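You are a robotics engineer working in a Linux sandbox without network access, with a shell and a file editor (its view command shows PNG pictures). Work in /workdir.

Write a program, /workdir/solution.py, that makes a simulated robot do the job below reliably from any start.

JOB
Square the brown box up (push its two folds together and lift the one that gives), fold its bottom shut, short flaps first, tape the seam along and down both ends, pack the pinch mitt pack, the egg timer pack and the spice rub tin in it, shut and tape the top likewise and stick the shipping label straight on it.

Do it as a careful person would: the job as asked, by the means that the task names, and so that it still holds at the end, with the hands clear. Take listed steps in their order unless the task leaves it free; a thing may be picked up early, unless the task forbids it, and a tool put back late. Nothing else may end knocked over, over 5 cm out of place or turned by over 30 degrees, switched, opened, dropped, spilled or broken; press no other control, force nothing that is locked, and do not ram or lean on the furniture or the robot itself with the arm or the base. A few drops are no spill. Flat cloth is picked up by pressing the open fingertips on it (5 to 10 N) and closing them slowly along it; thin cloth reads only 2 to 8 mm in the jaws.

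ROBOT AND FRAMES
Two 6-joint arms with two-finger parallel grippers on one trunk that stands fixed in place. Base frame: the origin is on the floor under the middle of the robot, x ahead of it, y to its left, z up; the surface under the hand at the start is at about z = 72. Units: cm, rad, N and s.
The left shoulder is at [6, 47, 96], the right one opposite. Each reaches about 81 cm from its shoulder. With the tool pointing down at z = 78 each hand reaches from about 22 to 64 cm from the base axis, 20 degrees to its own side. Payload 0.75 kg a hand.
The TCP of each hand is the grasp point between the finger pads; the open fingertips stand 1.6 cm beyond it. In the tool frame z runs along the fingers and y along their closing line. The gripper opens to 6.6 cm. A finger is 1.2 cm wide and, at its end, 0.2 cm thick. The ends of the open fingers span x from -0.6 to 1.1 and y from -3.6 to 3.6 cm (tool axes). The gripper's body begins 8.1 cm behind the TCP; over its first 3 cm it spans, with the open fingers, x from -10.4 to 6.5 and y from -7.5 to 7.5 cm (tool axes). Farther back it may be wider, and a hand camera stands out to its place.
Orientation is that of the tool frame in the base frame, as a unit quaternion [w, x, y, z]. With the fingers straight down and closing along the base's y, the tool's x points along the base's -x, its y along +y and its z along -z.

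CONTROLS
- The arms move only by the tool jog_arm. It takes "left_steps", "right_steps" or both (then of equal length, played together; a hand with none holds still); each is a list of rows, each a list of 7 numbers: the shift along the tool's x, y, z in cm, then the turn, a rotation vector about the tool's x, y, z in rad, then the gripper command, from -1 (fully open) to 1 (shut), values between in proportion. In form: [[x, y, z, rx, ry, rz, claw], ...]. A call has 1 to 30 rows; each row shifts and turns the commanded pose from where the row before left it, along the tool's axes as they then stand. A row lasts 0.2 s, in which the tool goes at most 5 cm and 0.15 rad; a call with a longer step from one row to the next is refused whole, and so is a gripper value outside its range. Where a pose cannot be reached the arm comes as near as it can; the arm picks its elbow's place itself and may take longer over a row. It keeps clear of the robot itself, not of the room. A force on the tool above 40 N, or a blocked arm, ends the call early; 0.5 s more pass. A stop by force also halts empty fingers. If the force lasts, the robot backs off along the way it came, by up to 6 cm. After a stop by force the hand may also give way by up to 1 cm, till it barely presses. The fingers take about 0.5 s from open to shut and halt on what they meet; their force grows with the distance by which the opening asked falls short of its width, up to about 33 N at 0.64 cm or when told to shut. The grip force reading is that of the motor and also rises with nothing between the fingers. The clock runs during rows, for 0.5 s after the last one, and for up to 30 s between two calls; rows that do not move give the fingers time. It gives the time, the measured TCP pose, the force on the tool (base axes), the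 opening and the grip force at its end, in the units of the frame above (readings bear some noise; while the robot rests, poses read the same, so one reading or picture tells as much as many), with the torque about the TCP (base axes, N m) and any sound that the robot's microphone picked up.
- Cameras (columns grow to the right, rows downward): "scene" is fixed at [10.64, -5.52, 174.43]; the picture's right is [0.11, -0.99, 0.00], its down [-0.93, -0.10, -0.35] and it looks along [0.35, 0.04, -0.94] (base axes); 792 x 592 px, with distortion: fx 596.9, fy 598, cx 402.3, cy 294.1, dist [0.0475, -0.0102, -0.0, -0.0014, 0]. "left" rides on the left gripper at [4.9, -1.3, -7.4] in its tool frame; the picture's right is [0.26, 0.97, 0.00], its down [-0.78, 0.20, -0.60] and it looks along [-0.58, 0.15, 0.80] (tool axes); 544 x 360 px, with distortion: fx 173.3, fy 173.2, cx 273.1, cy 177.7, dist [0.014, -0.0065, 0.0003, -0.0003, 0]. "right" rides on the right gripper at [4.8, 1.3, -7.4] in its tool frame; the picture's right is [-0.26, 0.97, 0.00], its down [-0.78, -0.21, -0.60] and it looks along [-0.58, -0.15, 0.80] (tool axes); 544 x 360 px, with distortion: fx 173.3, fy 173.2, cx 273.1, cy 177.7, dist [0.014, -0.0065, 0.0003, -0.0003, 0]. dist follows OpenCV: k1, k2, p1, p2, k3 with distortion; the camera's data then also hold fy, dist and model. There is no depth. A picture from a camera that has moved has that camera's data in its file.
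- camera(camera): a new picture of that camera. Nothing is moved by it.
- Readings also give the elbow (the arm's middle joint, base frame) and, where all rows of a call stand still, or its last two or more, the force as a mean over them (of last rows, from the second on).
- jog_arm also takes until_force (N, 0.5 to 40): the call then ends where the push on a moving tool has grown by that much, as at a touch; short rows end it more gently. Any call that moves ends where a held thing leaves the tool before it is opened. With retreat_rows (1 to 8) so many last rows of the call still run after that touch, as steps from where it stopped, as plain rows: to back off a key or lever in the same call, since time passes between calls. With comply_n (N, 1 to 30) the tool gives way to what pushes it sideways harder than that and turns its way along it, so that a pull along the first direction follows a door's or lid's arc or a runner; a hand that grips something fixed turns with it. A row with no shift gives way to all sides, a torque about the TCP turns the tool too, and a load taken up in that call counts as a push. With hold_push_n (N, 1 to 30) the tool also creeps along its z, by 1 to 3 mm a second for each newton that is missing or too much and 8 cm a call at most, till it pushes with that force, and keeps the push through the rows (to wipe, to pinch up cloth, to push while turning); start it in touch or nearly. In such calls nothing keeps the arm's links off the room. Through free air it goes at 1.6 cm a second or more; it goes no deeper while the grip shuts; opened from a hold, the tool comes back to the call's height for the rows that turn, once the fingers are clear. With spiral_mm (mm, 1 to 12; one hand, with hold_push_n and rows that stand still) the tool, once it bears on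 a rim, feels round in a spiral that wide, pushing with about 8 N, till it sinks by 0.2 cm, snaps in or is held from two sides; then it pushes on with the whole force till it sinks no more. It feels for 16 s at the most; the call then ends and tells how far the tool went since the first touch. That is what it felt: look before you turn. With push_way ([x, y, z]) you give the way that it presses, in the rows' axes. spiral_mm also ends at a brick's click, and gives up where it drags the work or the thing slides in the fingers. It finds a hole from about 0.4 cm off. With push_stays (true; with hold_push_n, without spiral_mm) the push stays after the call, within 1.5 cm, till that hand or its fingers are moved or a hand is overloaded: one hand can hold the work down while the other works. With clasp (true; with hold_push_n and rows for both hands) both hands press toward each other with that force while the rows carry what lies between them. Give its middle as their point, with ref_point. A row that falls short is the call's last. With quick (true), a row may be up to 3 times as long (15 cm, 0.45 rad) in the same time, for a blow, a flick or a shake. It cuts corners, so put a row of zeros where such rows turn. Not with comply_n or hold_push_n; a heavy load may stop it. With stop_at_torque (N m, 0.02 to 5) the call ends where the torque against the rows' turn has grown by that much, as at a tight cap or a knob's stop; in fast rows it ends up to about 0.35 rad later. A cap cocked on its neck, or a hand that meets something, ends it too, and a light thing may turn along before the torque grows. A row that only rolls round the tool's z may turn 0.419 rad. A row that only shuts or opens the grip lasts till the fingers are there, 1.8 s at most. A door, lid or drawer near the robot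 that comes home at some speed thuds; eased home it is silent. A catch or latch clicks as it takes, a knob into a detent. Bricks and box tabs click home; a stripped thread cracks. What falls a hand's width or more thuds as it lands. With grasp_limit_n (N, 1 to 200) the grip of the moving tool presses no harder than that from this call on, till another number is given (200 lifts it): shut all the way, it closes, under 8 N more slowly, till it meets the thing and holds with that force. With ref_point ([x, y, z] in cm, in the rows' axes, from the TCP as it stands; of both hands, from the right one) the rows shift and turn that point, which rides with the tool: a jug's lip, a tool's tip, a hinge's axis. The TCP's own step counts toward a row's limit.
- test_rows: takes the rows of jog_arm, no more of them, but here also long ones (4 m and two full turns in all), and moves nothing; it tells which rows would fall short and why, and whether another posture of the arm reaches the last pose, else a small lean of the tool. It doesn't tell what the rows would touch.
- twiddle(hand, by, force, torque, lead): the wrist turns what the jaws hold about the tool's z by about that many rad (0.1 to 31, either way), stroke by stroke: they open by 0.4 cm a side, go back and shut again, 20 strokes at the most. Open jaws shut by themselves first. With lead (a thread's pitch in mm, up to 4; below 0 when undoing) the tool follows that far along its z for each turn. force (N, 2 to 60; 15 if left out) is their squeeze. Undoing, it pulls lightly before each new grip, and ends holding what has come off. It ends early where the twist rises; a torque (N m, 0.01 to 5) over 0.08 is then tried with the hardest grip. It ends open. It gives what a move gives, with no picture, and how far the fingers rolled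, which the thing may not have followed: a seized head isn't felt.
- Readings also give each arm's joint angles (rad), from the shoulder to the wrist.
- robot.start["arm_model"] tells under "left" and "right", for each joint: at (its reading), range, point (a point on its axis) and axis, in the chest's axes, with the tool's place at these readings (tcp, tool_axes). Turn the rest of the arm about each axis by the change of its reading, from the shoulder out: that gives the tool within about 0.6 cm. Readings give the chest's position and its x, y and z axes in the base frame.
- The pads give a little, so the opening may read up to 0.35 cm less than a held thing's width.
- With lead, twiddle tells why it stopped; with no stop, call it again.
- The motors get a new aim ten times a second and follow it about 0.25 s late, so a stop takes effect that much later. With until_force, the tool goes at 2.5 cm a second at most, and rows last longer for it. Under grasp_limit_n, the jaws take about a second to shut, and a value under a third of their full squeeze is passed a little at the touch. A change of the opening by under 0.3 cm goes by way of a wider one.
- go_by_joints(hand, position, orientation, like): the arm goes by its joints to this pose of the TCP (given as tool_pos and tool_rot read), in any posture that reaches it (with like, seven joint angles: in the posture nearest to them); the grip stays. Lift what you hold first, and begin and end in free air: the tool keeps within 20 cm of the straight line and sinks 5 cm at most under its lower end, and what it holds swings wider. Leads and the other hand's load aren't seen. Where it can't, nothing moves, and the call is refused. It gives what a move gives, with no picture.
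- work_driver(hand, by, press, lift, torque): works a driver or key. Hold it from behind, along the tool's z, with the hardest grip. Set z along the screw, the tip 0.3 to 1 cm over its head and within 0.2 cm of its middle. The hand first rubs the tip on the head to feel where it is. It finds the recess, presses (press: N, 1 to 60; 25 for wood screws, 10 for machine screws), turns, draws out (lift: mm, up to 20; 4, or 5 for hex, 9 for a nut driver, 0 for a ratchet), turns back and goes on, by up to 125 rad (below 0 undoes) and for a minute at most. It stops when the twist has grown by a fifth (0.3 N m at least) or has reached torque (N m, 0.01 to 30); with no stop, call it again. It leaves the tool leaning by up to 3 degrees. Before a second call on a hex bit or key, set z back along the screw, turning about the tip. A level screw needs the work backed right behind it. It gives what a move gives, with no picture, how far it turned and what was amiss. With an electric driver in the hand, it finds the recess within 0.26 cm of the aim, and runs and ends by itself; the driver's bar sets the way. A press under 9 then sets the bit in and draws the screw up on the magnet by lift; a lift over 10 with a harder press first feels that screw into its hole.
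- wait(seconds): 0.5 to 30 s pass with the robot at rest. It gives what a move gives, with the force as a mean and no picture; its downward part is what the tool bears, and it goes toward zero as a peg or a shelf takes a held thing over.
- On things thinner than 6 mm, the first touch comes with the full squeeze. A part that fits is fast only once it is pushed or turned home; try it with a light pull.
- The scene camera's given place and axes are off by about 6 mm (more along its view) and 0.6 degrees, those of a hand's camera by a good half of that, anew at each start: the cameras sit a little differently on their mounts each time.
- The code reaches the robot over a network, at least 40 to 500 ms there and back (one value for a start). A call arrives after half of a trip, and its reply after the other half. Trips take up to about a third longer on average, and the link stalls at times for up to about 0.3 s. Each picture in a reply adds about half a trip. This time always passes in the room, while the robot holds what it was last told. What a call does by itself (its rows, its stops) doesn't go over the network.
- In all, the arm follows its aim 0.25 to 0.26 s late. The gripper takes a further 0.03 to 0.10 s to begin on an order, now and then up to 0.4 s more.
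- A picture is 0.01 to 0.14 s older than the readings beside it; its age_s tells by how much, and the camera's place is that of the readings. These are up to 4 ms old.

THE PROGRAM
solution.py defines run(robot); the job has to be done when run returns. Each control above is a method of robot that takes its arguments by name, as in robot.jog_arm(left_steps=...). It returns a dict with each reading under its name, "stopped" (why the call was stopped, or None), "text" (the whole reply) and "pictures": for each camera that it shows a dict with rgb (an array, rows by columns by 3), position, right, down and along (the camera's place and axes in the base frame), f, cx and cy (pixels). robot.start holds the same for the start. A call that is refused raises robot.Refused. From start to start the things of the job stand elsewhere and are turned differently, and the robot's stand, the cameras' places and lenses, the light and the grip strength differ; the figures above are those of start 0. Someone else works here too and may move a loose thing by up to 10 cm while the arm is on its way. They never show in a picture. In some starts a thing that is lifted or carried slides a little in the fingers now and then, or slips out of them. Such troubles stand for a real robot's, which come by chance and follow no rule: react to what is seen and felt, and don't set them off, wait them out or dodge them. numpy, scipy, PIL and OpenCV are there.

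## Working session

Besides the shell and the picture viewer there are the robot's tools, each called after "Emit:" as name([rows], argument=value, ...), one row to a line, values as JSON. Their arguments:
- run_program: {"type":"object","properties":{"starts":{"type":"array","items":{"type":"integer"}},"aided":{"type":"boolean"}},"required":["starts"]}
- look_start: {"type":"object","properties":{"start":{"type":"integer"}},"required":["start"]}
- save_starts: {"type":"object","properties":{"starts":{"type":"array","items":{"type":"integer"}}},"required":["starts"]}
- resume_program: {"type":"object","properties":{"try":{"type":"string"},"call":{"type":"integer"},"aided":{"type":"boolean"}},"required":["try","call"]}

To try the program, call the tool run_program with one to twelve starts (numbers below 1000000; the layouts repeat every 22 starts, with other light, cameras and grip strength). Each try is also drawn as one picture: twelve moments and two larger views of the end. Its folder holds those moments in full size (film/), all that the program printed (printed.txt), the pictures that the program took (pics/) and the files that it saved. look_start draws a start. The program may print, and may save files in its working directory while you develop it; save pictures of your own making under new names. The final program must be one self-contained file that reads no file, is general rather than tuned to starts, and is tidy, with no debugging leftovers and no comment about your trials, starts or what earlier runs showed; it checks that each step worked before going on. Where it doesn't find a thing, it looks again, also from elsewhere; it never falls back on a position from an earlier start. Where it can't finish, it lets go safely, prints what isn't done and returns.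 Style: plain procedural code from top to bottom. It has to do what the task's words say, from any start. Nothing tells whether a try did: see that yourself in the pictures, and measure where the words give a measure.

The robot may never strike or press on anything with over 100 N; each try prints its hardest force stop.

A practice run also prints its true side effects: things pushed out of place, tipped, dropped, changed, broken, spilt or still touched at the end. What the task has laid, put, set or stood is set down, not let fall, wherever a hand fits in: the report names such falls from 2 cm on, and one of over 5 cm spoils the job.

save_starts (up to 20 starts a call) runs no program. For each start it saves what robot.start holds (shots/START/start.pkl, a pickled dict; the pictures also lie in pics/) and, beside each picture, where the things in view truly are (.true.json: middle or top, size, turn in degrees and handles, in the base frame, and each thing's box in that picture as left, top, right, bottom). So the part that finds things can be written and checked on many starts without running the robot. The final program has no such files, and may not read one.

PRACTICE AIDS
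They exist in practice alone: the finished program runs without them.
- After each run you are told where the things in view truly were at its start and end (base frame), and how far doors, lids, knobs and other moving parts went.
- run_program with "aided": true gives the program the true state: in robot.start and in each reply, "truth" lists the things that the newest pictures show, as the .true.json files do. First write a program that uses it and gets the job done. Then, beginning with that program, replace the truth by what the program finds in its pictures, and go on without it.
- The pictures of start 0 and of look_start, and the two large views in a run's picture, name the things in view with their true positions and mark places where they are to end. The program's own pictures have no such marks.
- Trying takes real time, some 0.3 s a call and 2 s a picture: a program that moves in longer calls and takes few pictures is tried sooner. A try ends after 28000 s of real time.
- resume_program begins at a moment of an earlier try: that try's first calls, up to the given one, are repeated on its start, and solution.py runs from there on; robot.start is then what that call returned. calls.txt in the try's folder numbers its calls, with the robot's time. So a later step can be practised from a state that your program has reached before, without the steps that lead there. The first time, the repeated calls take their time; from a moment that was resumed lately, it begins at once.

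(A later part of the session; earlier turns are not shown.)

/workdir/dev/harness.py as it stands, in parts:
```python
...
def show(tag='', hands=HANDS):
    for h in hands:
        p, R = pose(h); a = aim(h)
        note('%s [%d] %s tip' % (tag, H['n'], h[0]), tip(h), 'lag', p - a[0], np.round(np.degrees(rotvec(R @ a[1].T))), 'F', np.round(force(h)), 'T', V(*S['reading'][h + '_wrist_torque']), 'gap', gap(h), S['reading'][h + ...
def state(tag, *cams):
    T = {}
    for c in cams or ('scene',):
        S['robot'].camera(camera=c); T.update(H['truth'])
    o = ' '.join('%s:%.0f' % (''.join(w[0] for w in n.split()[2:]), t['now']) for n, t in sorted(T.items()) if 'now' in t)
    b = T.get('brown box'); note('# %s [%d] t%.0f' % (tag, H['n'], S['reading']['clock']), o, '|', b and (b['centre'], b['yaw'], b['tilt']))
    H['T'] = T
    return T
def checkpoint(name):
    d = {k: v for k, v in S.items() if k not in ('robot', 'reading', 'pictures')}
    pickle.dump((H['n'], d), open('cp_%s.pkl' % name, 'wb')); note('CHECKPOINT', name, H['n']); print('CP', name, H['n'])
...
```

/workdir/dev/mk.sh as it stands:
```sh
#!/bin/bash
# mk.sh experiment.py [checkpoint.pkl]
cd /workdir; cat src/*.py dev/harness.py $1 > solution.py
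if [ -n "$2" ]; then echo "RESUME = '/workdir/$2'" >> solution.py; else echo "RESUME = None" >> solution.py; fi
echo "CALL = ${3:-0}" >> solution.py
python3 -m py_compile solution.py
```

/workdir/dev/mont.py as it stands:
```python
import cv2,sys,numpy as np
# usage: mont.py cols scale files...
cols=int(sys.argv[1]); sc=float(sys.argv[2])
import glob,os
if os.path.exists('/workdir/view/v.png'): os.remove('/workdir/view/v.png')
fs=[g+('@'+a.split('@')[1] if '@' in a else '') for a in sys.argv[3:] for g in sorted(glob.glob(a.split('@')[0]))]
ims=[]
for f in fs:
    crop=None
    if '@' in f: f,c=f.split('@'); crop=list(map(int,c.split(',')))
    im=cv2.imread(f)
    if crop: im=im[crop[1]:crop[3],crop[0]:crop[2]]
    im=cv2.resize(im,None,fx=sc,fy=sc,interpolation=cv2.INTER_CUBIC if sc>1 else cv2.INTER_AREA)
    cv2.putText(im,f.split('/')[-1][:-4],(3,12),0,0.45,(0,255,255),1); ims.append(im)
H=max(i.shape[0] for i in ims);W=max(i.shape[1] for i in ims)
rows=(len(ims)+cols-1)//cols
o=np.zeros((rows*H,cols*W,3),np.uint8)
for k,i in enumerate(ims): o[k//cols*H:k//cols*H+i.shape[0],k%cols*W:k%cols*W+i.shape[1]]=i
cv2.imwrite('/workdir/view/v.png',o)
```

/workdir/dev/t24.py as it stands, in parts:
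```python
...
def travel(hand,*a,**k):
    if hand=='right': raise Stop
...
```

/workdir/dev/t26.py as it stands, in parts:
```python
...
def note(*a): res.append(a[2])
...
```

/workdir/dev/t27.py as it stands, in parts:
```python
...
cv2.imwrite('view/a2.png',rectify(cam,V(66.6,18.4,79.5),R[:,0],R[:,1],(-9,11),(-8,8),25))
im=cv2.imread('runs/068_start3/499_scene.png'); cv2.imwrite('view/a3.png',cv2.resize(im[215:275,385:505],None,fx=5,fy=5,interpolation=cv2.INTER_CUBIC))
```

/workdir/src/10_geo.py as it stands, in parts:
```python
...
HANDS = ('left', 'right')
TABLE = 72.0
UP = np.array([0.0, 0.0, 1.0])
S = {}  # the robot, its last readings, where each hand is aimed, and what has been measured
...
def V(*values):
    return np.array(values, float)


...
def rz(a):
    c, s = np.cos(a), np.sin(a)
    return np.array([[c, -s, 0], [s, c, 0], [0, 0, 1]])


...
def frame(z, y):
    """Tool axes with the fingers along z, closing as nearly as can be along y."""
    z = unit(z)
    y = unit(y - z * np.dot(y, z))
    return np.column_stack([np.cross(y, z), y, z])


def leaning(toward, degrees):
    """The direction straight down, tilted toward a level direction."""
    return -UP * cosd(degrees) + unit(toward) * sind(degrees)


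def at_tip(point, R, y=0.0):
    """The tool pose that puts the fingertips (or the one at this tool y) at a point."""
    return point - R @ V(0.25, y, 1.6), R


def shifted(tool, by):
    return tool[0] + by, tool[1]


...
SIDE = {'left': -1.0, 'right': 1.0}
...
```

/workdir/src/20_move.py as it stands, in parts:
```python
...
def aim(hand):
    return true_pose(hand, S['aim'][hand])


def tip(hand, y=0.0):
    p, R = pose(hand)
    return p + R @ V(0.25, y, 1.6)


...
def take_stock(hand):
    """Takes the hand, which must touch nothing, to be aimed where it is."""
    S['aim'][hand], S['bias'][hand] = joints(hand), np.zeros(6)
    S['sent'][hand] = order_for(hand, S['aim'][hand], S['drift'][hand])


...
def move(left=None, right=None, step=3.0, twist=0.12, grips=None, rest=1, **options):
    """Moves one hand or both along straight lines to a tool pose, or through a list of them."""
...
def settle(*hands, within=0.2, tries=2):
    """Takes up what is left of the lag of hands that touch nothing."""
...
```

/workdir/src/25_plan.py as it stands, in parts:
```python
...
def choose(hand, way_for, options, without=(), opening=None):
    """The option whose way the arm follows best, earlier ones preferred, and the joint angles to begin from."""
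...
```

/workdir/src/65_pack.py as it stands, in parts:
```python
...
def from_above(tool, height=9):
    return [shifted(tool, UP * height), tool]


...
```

```bash
cd /workdir && dev/L 150 | grep -v '^#'; R=$(ls -d runs/* | tail -1); python3 dev/mont.py 4 1.8 $(ls $R/*_*.png | sed 's/scene.png/scene.png@200,230,450,380/')
```

```text
runs/070_start3
7 [530] l tip [37.33 -7.93 89.24] lag [ 0.15  0.09 -0.25] [0. 0. 0.] F [-0. -1. -8.] T [ 0.   -0.27  0.14] gap 0.03 23.9
    label ([40.6, -8.0, 86.7], -90.0, 37, [83.5, 89.9]) box [39.0, -20.0, 77.2]
4 [532] l tip [35.6  -7.89 86.57] lag [0.38 0.11 0.08] [-0.  0.  0.] F [ 2. -2.  4.] T [ 0.    0.26 -0.12] gap 0.03 24.1
    label ([39.4, -7.9, 84.8], -90.0, 26, [82.5, 87.2]) box [39.0, -20.0, 77.2]
0.6 [534] l tip [34.84 -8.   83.41] lag [ 0.42 -0.01  0.3 ] [ 0. -0.  0.] F [-3. 12.  8.] T [ 0.13  0.25 -0.01] gap 0.03 23.7
    label ([39.0, -8.0, 83.2], -90.0, 1, [82.4, 83.9]) box [39.1, -20.1, 77.2]
CHECKPOINT down 534
pressed [538] r tip [41.31 -8.3  82.65] lag [0.21 0.1  1.05] [ 1. -1.  0.] F [-7. -6. 18.] T [-0.15  0.17  0.13] gap 2.46 0.0
    label ([39.0, -8.1, 83.2], -90.0, 0, [82.4, 83.9]) box [39.1, -20.2, 77.3]
CHECKPOINT pinned 538
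open [540] l tip [35.03 -8.09 83.73] lag [ 0.6  -0.11  0.61] [-0. -1.  0.] F [-1.  8.  6.] T [ 0.14 -0.17  0.03] gap 0.95 0.1
    label ([39.0, -8.0, 83.2], -90.0, 0, [82.4, 83.9]) box [39.1, -20.2, 77.2]
back1.5 [542] l tip [33.48 -7.97 83.75] lag [ 0.55 -0.01  0.34] [-0. -0.  1.] F [  4. -13.  -8.] T [ 0.08  0.12 -0.27] gap 0.99 0.0
    label ([38.9, -8.0, 82.6], -90.0, 0, [82.4, 82.7]) box [39.1, -20.2, 77.2]
back4 [544] l tip [30.89 -7.91 84.07] lag [0.47 0.01 0.17] [0. 0. 1.] F [  3. -13. -10.] T [ 0.01  0.03 -0.16] gap 1.0 0.1
    label ([38.9, -8.0, 82.6], -90.0, 0, [82.4, 82.7]) box [39.1, -20.2, 77.2]
away [546] l tip [28.69  0.07 90.03] lag [ 0.17 -0.01  0.13] [-0. -0.  0.] F [  2. -12.  -8.] T [ 0.1   0.17 -0.21] gap 1.0 0.0
    label ([38.9, -8.0, 82.6], -90.0, 0, [82.4, 82.7]) box [39.1, -20.2, 77.2]
p up [548] r tip [41.4  -8.2  88.51] lag [ 0.   -0.12  0.  ] [ 0. -0.  0.] F [-1.  0. -7.] T [ 0.24 -0.21 -0.13] gap 2.51 0.0
    label ([38.9, -8.0, 82.6], -90.0, 0, [82.4, 82.7]) box [39.1, -20.2, 77.2]
CHECKPOINT loose 548
p up2 [552] r tip [35.41 -8.12 90.51] lag [ 0.01 -0.11  0.01] [-0. -0.  0.] F [-0.  0. -8.] T [ 0.26 -0.23 -0.12] gap 2.54 0.2
    label ([38.9, -8.0, 82.5], -90.0, 0, [82.4, 82.6]) box [39.1, -20.1, 77.2]
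```

View /workdir/view/v.png

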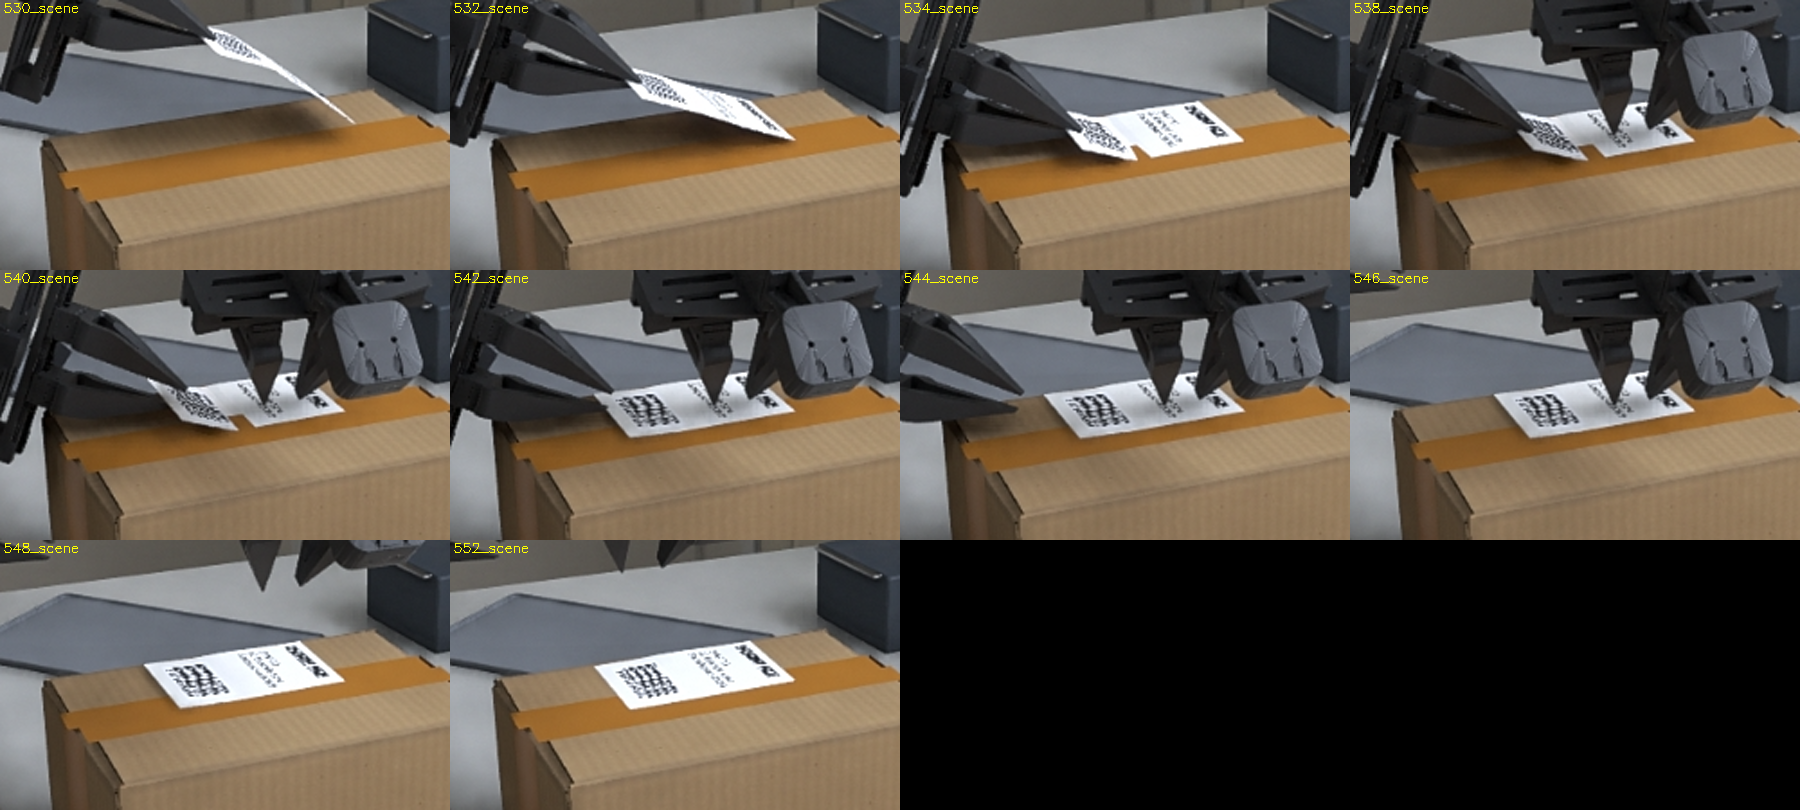

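```bash
cd /workdir
python3 - <<'EOF'
import cv2,numpy as np
ims=[cv2.resize(cv2.imread(f'shots/{s}/pics/000_scene.png'),None,fx=.5,fy=.5,interpolation=cv2.INTER_AREA) for s in range(22)]
H=max(i.shape[0] for i in ims);W=max(i.shape[1] for i in ims)
o=np.zeros((5*H,5*W,3),np.uint8)
for k,i in enumerate(ims):
    cv2.putText(i,str(k),(3,18),0,0.7,(0,255,255),2); o[k//5*H:k//5*H+i.shape[0],k%5*W:k%5*W+i.shape[1]]=i
cv2.imwrite('view/v.png',o); print(o.shape)
EOF
```

```text
(1480, 1980, 3)
```

View /workdir/view/v.png

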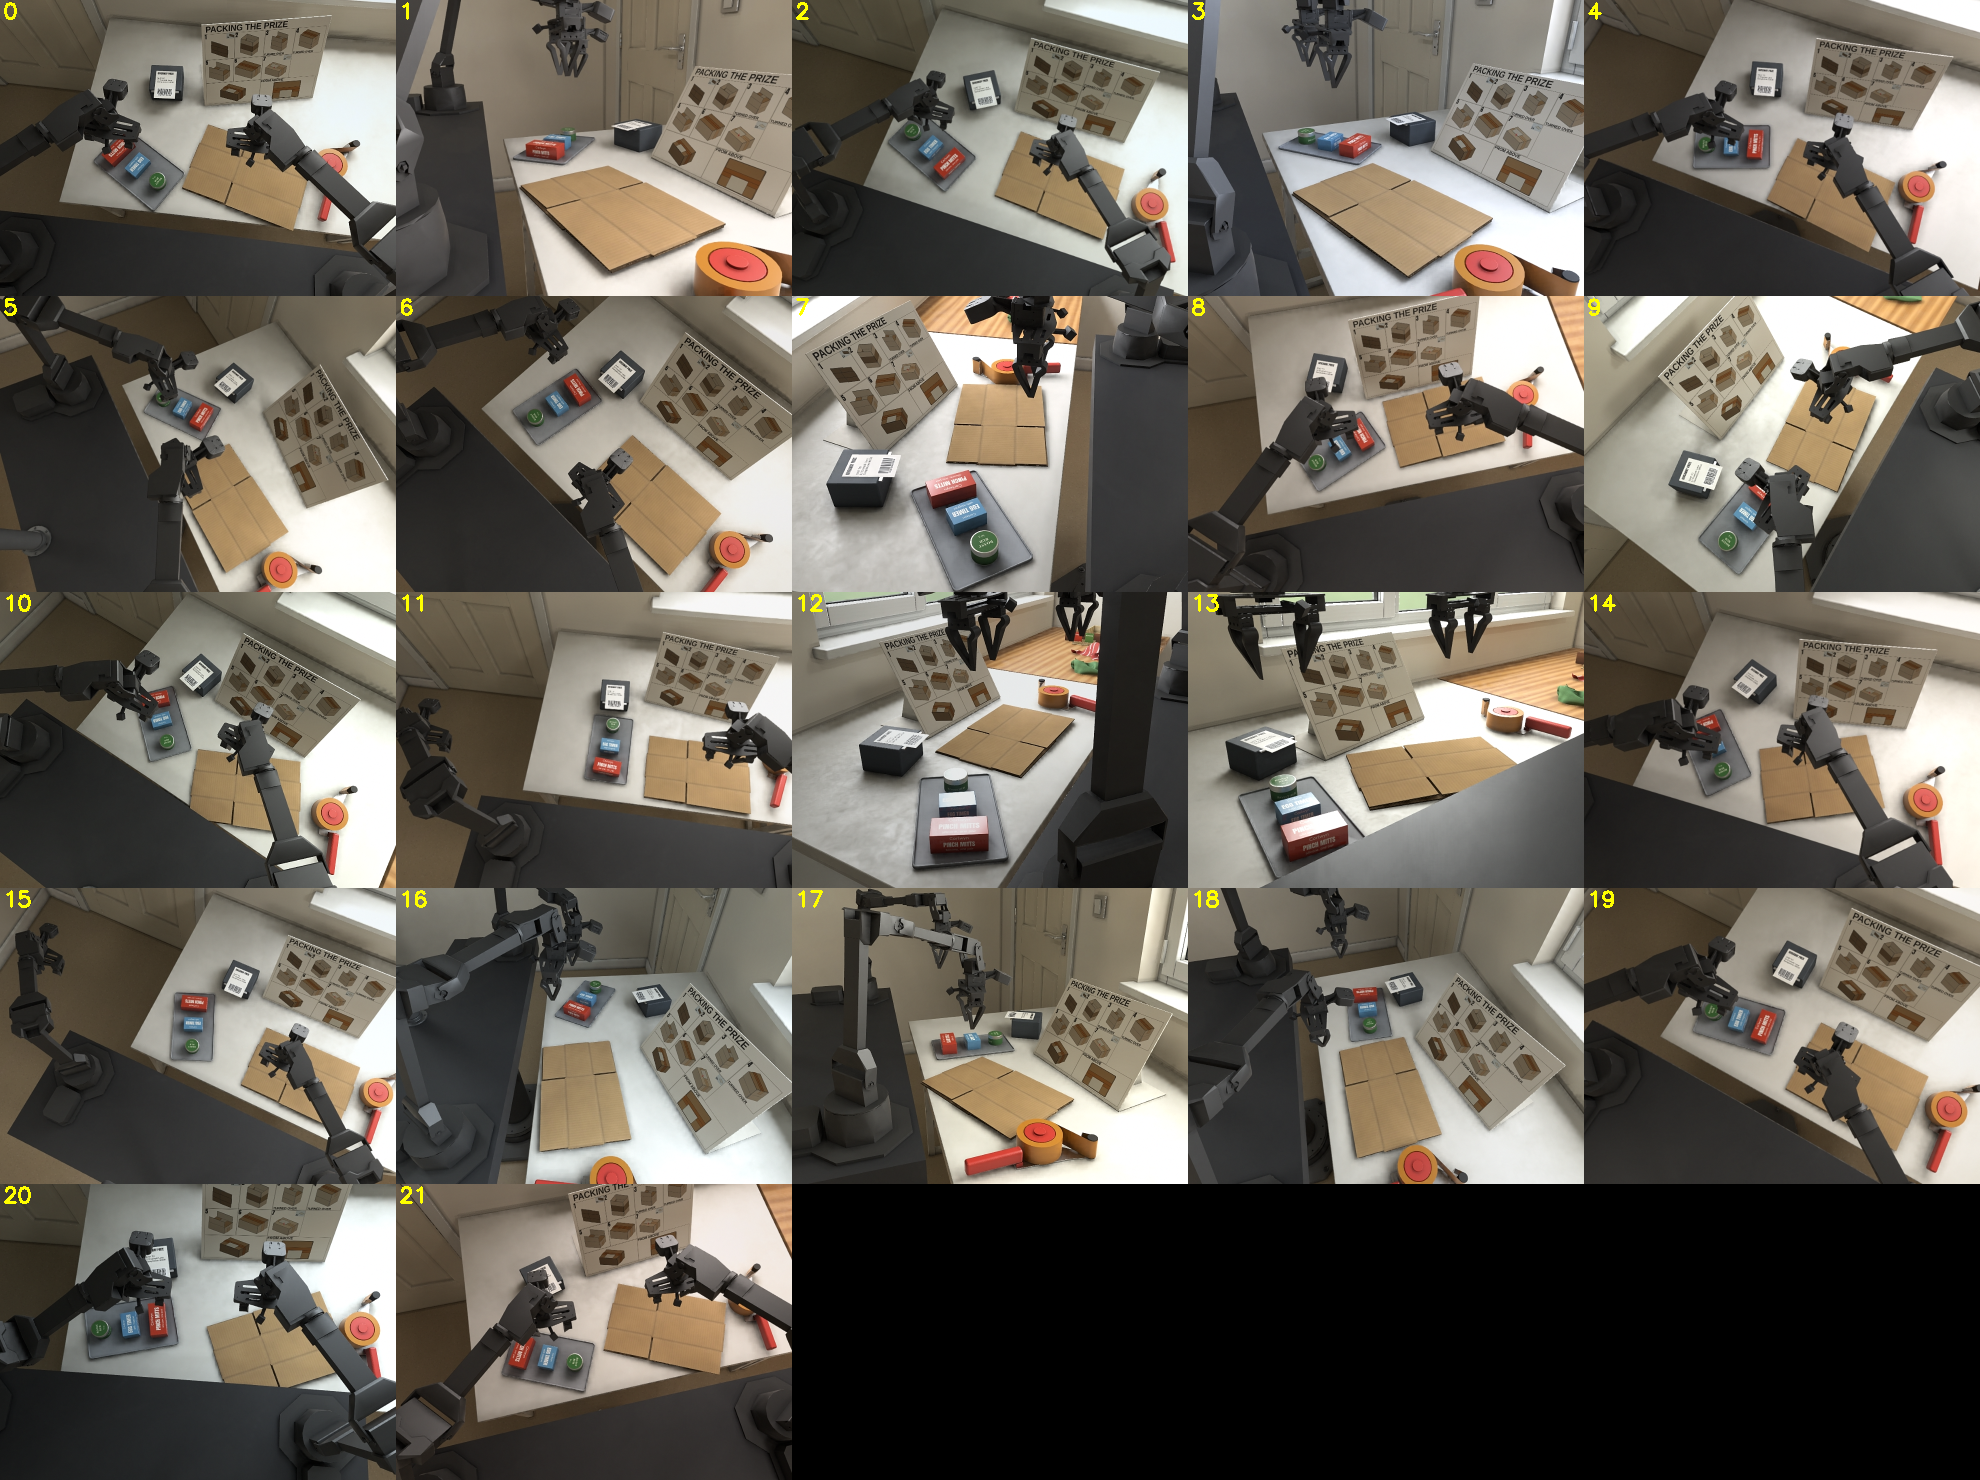

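```bash
cd /workdir && python3 dev/mont.py 2 3.2 shots/1/pics/000_scene.png@520,200,792,420 shots/7/pics/000_scene.png@80,90,352,310
```

```text
(no output)
```

View /workdir/view/v.png

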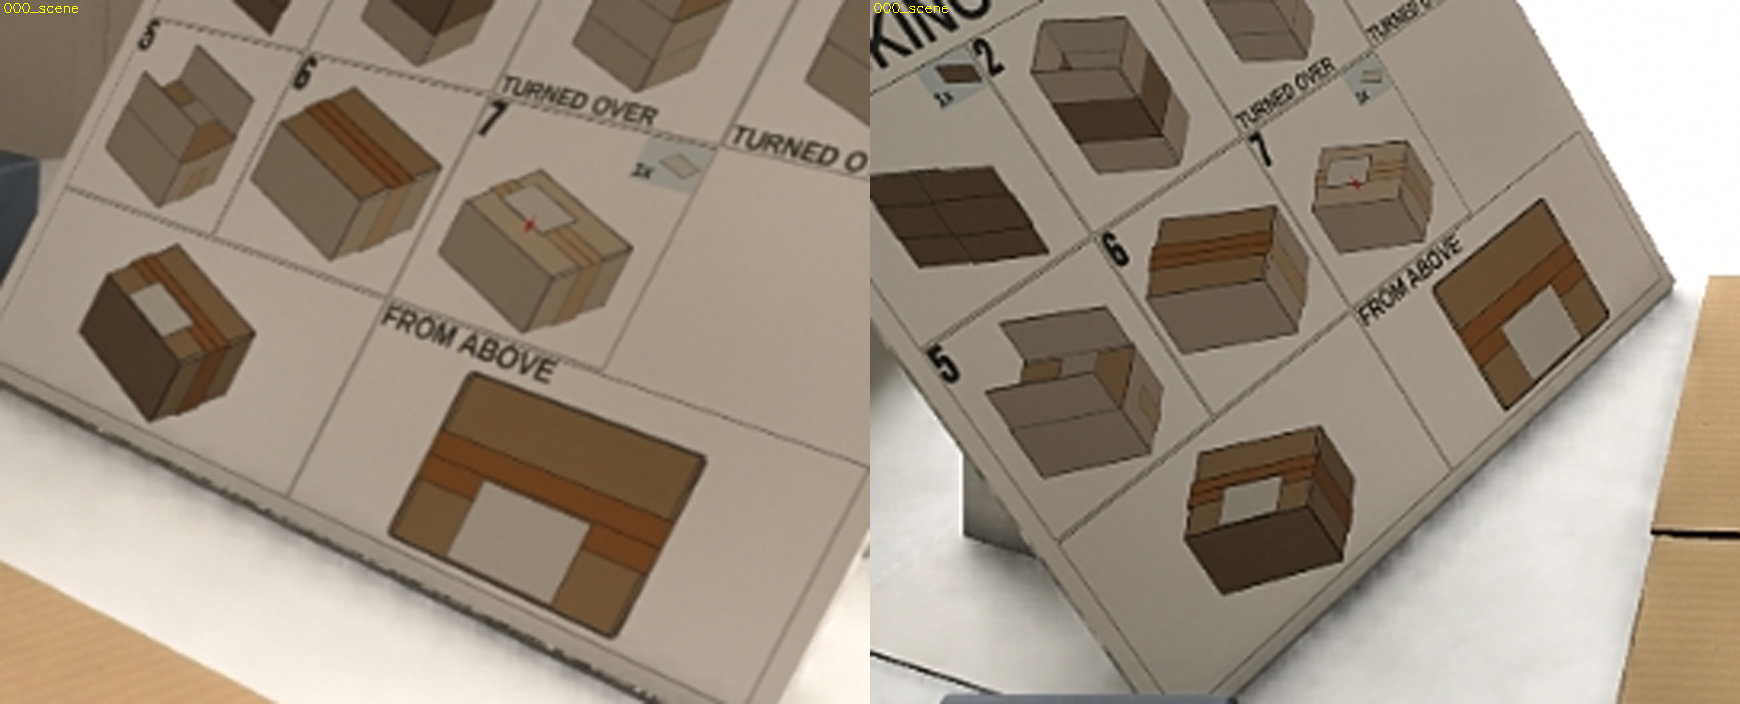

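```bash
cd /workdir; for r in 011 012 013 014 015 016; do echo == $r; grep -vE "^ +call|CHECK" runs/${r}_start3/log.txt | sed -E 's/ (bbf|btf|fbf|ftf|lbf|ltf|rbf|rtf):-?[0-9]+//g; s/T \[.*//; s/  +/ /g' | cut -c1-100 | grep -E "^(#|push|20|p)" | head -14; done
```

```text
== 011
# near [34] t70 bw:178 lw:2 rw:2 | ([39.9, -10.8, 72.2], -73.0, 0)
push [35] l tip [36.53 2.1 72.21] lag [0. 0. 0.] F [-0. 2. 3.] gap 2.96 0.0
push [35] r tip [ 48.53 -37.59 72.23] lag [0. 0. 0.] F [-9. -0. 2.] gap 2.96 0.1
# push [38] t72 bw:178 lw:2 rw:2 | ([39.9, -10.8, 72.2], -73.0, 0)
# arc15 [40] t76 bw:178 lw:2 rw:2 | ([39.8, -10.5, 72.2], -73.0, 0)
# arc40 [42] t79 bw:178 lw:2 rw:2 | ([39.8, -10.5, 72.2], -73.0, 0)
# arc70 [44] t83 bw:178 lw:2 rw:2 | ([39.8, -10.5, 72.2], -73.0, 0)
# arc95 [46] t87 bw:178 lw:2 rw:2 | ([39.8, -10.5, 72.2], -73.0, 0)
# back5 [48] t89 bw:178 lw:2 rw:2 | ([39.8, -10.5, 72.2], -73.0, 0)
# back [50] t93 bw:178 lw:2 rw:2 | ([39.8, -10.5, 72.2], -73.0, 0)
# wait [52] t93 bw:178 lw:2 rw:2 | ([39.8, -10.5, 72.2], -73.0, 0)
== 012
# near [35] t71 bw:178 lw:2 rw:2 | None
push [36] l tip [36.53 1.48 72.16] lag [ 0.24 0.35 -0.19] F [-9. 12. 6.] gap 3.02 0.1
push [36] r tip [ 48.52 -37.57 72.57] lag [ 0.23 -0.33 0.11] F [13. -1. -6.] gap 2.99 0.1
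# push [39] t73 bw:178 lw:2 rw:2 | ([39.9, -10.7, 72.2], -73.0, 0)
# arc15 [41] t77 bw:178 lw:2 rw:2 | ([39.8, -10.7, 73.3], -73.0, 5)
# arc40 [43] t80 bw:178 lw:2 rw:2 | ([39.7, -10.4, 75.2], -73.0, 15)
# arc70 [45] t84 bw:126 lw:54 rw:54 | ([40.1, -10.8, 73.0], -73.0, 4)
# arc95 [47] t87 bw:130 lw:50 rw:50 | ([40.4, -10.4, 73.4], -72.0, 6)
# back5 [49] t90 bw:168 lw:12 rw:12 | ([40.5, -10.7, 72.2], -72.0, 0)
# back [51] t93 bw:168 lw:12 rw:12 | ([40.5, -10.7, 72.2], -72.0, 0)
# wait [53] t93 bw:168 lw:12 rw:12 | ([40.5, -10.7, 72.2], -72.0, 0)
== 013
push [33] l tip [36.68 1.35 72.6 ] lag [ 0.38 0.23 -0.12] F [-8. 10. 8.] gap 3.0 0.0
push [33] r tip [ 48.42 -37.31 72.31] lag [ 0.12 -0.05 -0.09] F [12. -1. -8.] gap 2.99 0.1
# push [36] t71 bw:178 lw:2 rw:2 | ([39.8, -10.5, 72.2], -73.0, 0)
# arc15 [38] t75 bw:178 lw:2 rw:2 | ([39.8, -10.5, 73.4], -73.0, 6)
# arc25 [40] t77 bw:178 lw:2 rw:2 | ([39.7, -10.5, 74.1], -73.0, 9)
# arc40 [42] t80 bw:178 lw:2 rw:2 | ([39.8, -10.2, 75.3], -73.0, 15)
# arc70 [44] t83 bw:178 lw:2 rw:2 | ([39.9, -9.8, 76.6], -72.0, 22)
# arc85 [46] t87 bw:178 lw:2 rw:2 | ([40.0, -10.0, 75.6], -72.0, 17)
# arc100 [48] t93 bw:178 lw:2 rw:2 | ([40.2, -10.6, 72.2], -72.0, 0)
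# back3 [50] t95 bw:178 lw:2 rw:2 | ([40.2, -10.6, 72.2], -72.0, 0)
# back6 [52] t97 bw:178 lw:2 rw:2 | ([40.2, -10.6, 72.2], -72.0, 0)
# back [54] t101 bw:178 lw:2 rw:2 | ([40.2, -10.6, 72.2], -72.0, 0)
# wait [56] t101 bw:178 lw:2 rw:2 | ([40.2, -10.6, 72.2], -72.0, 0)
== 014
push [32] l tip [36.51 1.33 71.92] lag [ 0.2 0.21 -0.17] F [-6. 8. 11.] gap 0.0 18.3
push [32] r tip [ 48.17 -37.28 73.35] lag [-0.1 -0.01 -0.25] F [13. 0. -8.] gap 0.0 19.0
# push [35] t72 bw:178 lw:2 rw:2 | ([39.9, -10.8, 72.2], -73.0, 0)
push1 [36] l tip [36.52 1.27 71.93] lag [ 0.21 0.14 -0.17] F [-2. 6. 7.] gap 0.0 17.9
push1 [36] r tip [ 47.87 -36.64 73.87] lag [-0.11 -0.33 -0.22] F [14. 0. -7.] gap 0.0 19.1
# push [37] t75 bw:178 lw:2 rw:2 | ([39.9, -10.8, 72.2], -73.0, 0)
push2 [38] l tip [36.53 1.25 71.93] lag [ 0.22 0.12 -0.17] F [-3. 5. 8.] gap 0.0 18.1
push2 [38] r tip [ 47.46 -35.51 74.36] lag [-0.22 -0.15 -0.24] F [14. -1. -7.] gap 0.0 19.4
# push [39] t77 bw:178 lw:2 rw:2 | ([39.9, -10.8, 72.2], -73.0, 0)
push3 [40] l tip [36.53 1.24 71.92] lag [ 0.22 0.11 -0.18] F [-3. 6. 7.] gap 0.0 17.5
push3 [40] r tip [ 47.25 -34.7 74.89] lag [-0.13 -0.3 -0.21] F [15. 1. -8.] gap 0.0 18.7
# push [41] t80 bw:178 lw:2 rw:2 | ([39.9, -10.8, 72.2], -73.0, 0)
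20 [42] l tip [36.53 1.22 71.92] lag [ 0.23 0.1 -0.18] F [-2. 5. 7.] gap 0.0 17.3
20 [42] r tip [ 47.4 -35.15 77.21] lag [-0.18 -0.16 -0.15] F [ 0. 1. -8.] gap 0.0 19.1
== 015
push [34] l tip [36.38 1.38 72.22] lag [ 0.14 0.06 -0.14] F [-8. 10. 4.] gap 3.01 0.1
push [34] r tip [ 48.37 -38.11 72.87] lag [ 0.02 -0.65 -0.29] F [13. -1. -7.] gap 2.94 0.2
# push [37] t72 bw:178 lw:2 rw:2 | ([39.9, -10.8, 72.2], -73.0, 0)
push1 [38] l tip [36.37 1.41 72.16] lag [ 0.13 0.1 -0.19] F [-5. 9. 4.] gap 3.01 0.0
push1 [38] r tip [ 48.13 -37.64 72.67] lag [ 0.07 -1.13 -0.48] F [14. -3. -8.] gap 2.94 0.1
# push [39] t75 bw:178 lw:2 rw:2 | ([39.8, -10.8, 72.2], -72.0, 0)
push2 [40] l tip [36.38 1.42 72.14] lag [ 0.14 0.11 -0.21] F [-5. 8. 5.] gap 3.01 0.1
push2 [40] r tip [ 48.06 -37.64 73.41] lag [ 0.29 -2.09 -0.44] F [15. -6. -8.] gap 2.94 0.1
# push [41] t78 bw:178 lw:2 rw:2 | ([39.8, -10.8, 72.4], -73.0, 1)
push3 [42] l tip [36.38 1.45 72.14] lag [ 0.15 0.13 -0.21] F [-4. 8. 6.] gap 3.01 0.0
push3 [42] r tip [ 47.98 -37.59 74.15] lag [ 0.49 -2.99 -0.4 ] F [16. -7. -8.] gap 2.94 0.1
# push [43] t80 bw:178 lw:2 rw:2 | ([39.8, -10.7, 72.6], -73.0, 2)
20 [44] l tip [36.38 1.46 72.14] lag [ 0.14 0.14 -0.21] F [-4. 8. 5.] gap 3.01 0.1
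20 [44] r tip [ 47.87 -37.38 76.99] lag [ 0.27 -2.37 -0.36] F [ 7. -5. -7.] gap 2.94 0.0
== 016
# held [58] t160 bw:81 lw:99 rw:99 | ([40.3, -10.3, 72.6], -72.0, 2)
# arc70 [60] t164 bw:111 lw:69 rw:69 | ([40.1, -10.2, 72.4], -73.0, 1)
# arc45 [62] t168 bw:138 lw:42 rw:42 | ([40.1, -10.4, 72.2], -73.0, 0)
# arc20 [64] t172 bw:138 lw:42 rw:42 | ([40.1, -10.4, 72.2], -73.0, 0)
# free [66] t183 bw:138 lw:42 rw:42 | ([40.1, -10.4, 72.2], -73.0, 0)
```

```bash
cd /workdir
cat > dev/e40.py <<'EOF'
def th(tag):
    T = state(tag); show(tag); note('    theta', [T[k]['now'] for k in ('brown box left wall', 'brown box right wall') if k in T])
def experiment():
    S['weight'] = {}
    o, ex = V(*S['flat'][:2], TABLE), rz(S['flat'][2])[:, 0]; ey = np.cross(UP, ex)
    def tool(hand, x, z, lean, side=1):
        inward = -ex * SIDE[hand]
        return at_tip(o + ex * x + UP * z, frame(leaning(inward, lean), side * ex))
    side = {}
    for hand, x in (('right', 29), ('left', -13)):
        side[hand], q = choose(hand, lambda s: from_above(tool(hand, x, 2, 27, s)), (1, -1), ['table'], 0); travel(hand, q, 0.0)
    L = lambda x, z, lean=27: tool('left', x, z, lean, side['left']); R = lambda x, z, lean=27: tool('right', x, z, lean, side['right'])
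    move(left=L(-13, 1.5), right=R(29, 1.5), step=1.5); settle(*HANDS); show('low')
    move(left=L(-13, -0.3), right=R(29, -0.3), step=0.4, rest=2); show('touch')
    zl, zr = [tip(h)[2] - TABLE for h in HANDS]
    move(left=L(-13, zl + 0.25), right=R(29, zr + 0.8), step=0.4, rest=2); settle(*HANDS, within=0.1); show('hover')
    move(left=L(-12.1, zl + 0.25), right=R(27.6, zr + 0.8), step=0.3); th('near'); checkpoint('near')
    a = aim('right')
    r = move(right=[a], rest=14, hold_push_n=10, push_way=(a[1].T @ -ex).tolist()); note(r); th('push10')
    take_stock('right'); a = aim('right')
    r = move(right=[shifted(a, UP * 5)], step=0.3, rest=8, hold_push_n=10, push_way=(a[1].T @ -ex).tolist()); note(r); th('lift')
    S['reading'] = S['robot'].wait(seconds=2); th('wait')
EOF
dev/mk.sh dev/e40.py runs/010_start3/cp_survey.pkl 26
```

```text
(no output)
```

Emit:
resume_program(try="010_start3", call=26, aided=true)

```text
start 3: the program ran to its end; ended at 99 s after 18 calls; force stops 0; side effects: parcel is still touched; picture: runs/071_start3/film.png
truly, at the start (base frame, cm): brown box middle [39.9, -10.8, 72.2], turned -73.0 degrees; pinch mitt pack middle [47.4, 15.0, 74.4], turned 37.0 degrees; brown box inside top [35.6, -12.2, 80.3], turned -73.0 degrees; egg timer pack middle [41.5, 21.8, 74.2], turned 41.0 degrees; spice rub tin middle [35.5, 28.8, 74.4], turned 41.0 degrees; shipping label middle [66.6, 18.4, 79.5], turned -83.0 degrees; brown box left bottom flap middle [30.3, -9.6, 72.8], turned to 0.0 degrees (shut 90.0, open 0.0); prize tray middle [41.5, 21.8, 72.4], turned 41.0 degrees; brown box left wall middle [38.7, -7.0, 72.8], turned to 2.0 degrees (shut 90.0, open 0.0); brown box front bottom flap middle [31.2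, -13.6, 72.2], turned to 0.0 degrees (shut 90.0, open 0.0); brown box left top flap middle [47.0, -4.4, 72.8], turned to 0.0 degrees (shut 90.0, open 0.0); brown box front top flap middle [48.6, -8.1, 72.2], turned to 0.0 degrees (shut 90.0, open 0.0); brown box back bottom flap middle [35.9, -28.8, 73.1], turned to 0.0 degrees (shut 90.0, open 0.0); brown box back wall middle [44.7, -26.1, 73.1], turned to 178.0 degrees (shut 90.0, open 0.0); brown box back top flap middle [53.4, -23.4, 73.1], turned to 0.0 degrees (shut 90.0, open 0.0); brown box right bottom flap middle [37.5, -32.5, 72.5], turned to -0.0 degrees (shut 90.0, open 0.0)
truly, at the end (base frame, cm): brown box middle [39.9, -10.9, 72.2], turned -73.0 degrees; pinch mitt pack middle [47.4, 15.0, 74.4], turned 37.0 degrees; brown box inside top [35.6, -12.2, 80.3], turned -73.0 degrees; egg timer pack middle [41.5, 21.8, 74.2], turned 41.0 degrees; spice rub tin middle [35.5, 28.8, 74.4], turned 41.0 degrees; shipping label middle [66.6, 18.4, 79.5], turned -83.0 degrees; brown box back wall middle [44.7, -26.2, 73.1], turned to 178.0 degrees (shut 90.0, open 0.0); brown box left wall middle [38.7, -7.1, 72.8], turned to 2.0 degrees (shut 90.0, open 0.0); brown box right wall middle [45.9, -30.0, 72.5], turned to 2.0 degrees (shut 90.0, open 0.0); brown box back bottom flap middle [36.0, -28.9, 73.1], turned to 0.0 degrees (shut 90.0, open 0.0); brown box right bottom flap middle [37.5, -32.6, 72.5], turned to -0.0 degrees (shut 90.0, open 0.0); brown box left bottom flap middle [30.3, -9.7, 72.8], turned to 0.0 degrees (shut 90.0, open 0.0); brown box left top flap middle [47.0, -4.5, 72.8], turned to 0.0 degrees (shut 90.0, open 0.0); brown box back top flap middle [53.4, -23.4, 73.1], turned to 0.0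 degrees (shut 90.0, open 0.0); brown box right top flap middle [54.2, -27.4, 72.5], turned to -0.0 degrees (shut 90.0, open 0.0); brown box front bottom flap middle [31.2, -13.6, 72.2], turned to 0.0 degrees (shut 90.0, open 0.0)
truly, parts that move: brown box left bottom flap turns from 90 (shut) to 0 (open) degrees: 0 at the start, 0 to 0 on the way, 0 at the end; brown box left wall turns from 90 (shut) to 0 (open) degrees: 2 at the start, 2 to 2 on the way, 2 at the end; brown box front bottom flap turns from 90 (shut) to 0 (open) degrees: 0 at the start, 0 to 0 on the way, 0 at the end; brown box left top flap turns from 90 (shut) to 0 (open) degrees: 0 at the start, 0 to 0 on the way, 0 at the end; brown box front top flap turns from 90 (shut) to 0 (open) degrees: 0 at the start, 0 to 0 on the way, 0 at the end; brown box back bottom flap turns from 90 (shut) to 0 (open) degrees: 0 at the start, 0 to 0 on the way, 0 at the end; brown box back wall turns from 90 (shut) to 0 (open) degrees: 178 at the start, 178 to 178 on the way, 178 at the end; brown box back top flap turns from 90 (shut) to 0 (open) degrees: 0 at the start, 0 to 0 on the way, 0 at the end
CP near 38
```

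```bash
cd /workdir && cat > dev/LS <<'EOF'
#!/bin/bash
/workdir/dev/L 400 | sed -E 's/ (bbf|btf|fbf|ftf|lbf|ltf|rbf|rtf):-?[0-9]+//g; s/T \[[^]]*\]//; s/  +/ /g; s/np.float64//' | cut -c1-${1:-200}
EOF
chmod +x dev/LS; dev/LS 300
```

```text
runs/071_start3
 choose right ((0.9909225590043753), 1)
 choose left ((0.7570576206955356), 1)
low [32] l tip [35.96 1.89 73.4 ] lag [-0.09 -0. -0.1 ] [ 0. 0. -0.] F [-6. 6. 5.] gap 0.0 17.9
low [32] r tip [ 48.79 -38.45 73.72] lag [ 0.19 -0.24 0.22] [-0. -0. 0.] F [12. 1. -5.] gap 0.0 18.6
touch [33] l tip [35.87 1.91 71.95] lag [-0.18 0.03 0.26] [-0. 0. -0.] F [-8. 10. 14.] gap 0.0 17.4
touch [33] r tip [ 49.37 -38.32 73.03] lag [ 0.74 -0.13 1.33] [ 0. -1. -1.] F [-11. 1. 25.] gap 0.0 18.3
hover [36] l tip [36.05 1.84 72.21] lag [-0. -0.04 0. ] [-0. 0. 0.] F [ 5. -5. -8.] gap 0.0 17.7
hover [36] r tip [ 48.62 -38.29 73.85] lag [ 0.03 -0.08 0.02] [-0. -0. 0.] F [-11. 0. 3.] gap 0.0 18.4
# near [38] t84 bw:178 lw:2 rw:2 | ([39.9, -10.8, 72.2], -73.0, 0)
near [38] l tip [36.5 1.08 72.2 ] lag [ 0.16 0.05 -0. ] [-0. -0. 0.] F [-7. 10. 5.] gap 0.0 18.0
near [38] r tip [ 48.23 -36.92 73.97] lag [ 0.06 -0.05 0.13] [ 0. 0. -0.] F [14. -0. -7.] gap 0.0 18.6
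 theta [2.0, 2.0]
CHECKPOINT near 38
None
# push10 [40] t89 bw:178 lw:2 rw:2 | ([39.9, -10.9, 72.2], -73.0, 0)
push10 [40] l tip [36.54 1.02 72.21] lag [ 0.21 -0. 0. ] [-0. -0. 0.] F [-6. 8. 4.] gap 0.0 17.4
push10 [40] r tip [ 45.74 -31.27 73.82] lag [-2.43 5.6 -0.01] [-0. 0. -0.] F [14. 0. -8.] gap 0.0 18.8
 theta [2.0, 2.0]
None
# lift [42] t95 bw:178 lw:2 rw:2 | ([39.9, -10.9, 72.2], -73.0, 0)
lift [42] l tip [36.55 0.98 72.2 ] lag [ 0.22 -0.04 -0.01] [-0. 0. 0.] F [-4. 5. 4.] gap 0.0 17.0
lift [42] r tip [ 42.61 -24. 78.77] lag [-3.13 7.28 -0.05] [-0. 0. 0.] F [12. 4. -6.] gap 0.0 18.5
 theta [2.0, 2.0]
# wait [44] t98 bw:178 lw:2 rw:2 | ([39.9, -10.9, 72.2], -73.0, 0)
wait [44] l tip [36.55 0.98 72.19] lag [ 0.22 -0.04 -0.02] [-0. 0. 0.] F [-3. 5. 4.] gap 0.0 17.4
wait [44] r tip [ 42.58 -24. 78.8 ] lag [-3.16 7.28 -0.02] [-0. 0. 0.] F [11. 3. -6.] gap 0.0 19.0
 theta [2.0, 2.0]
```

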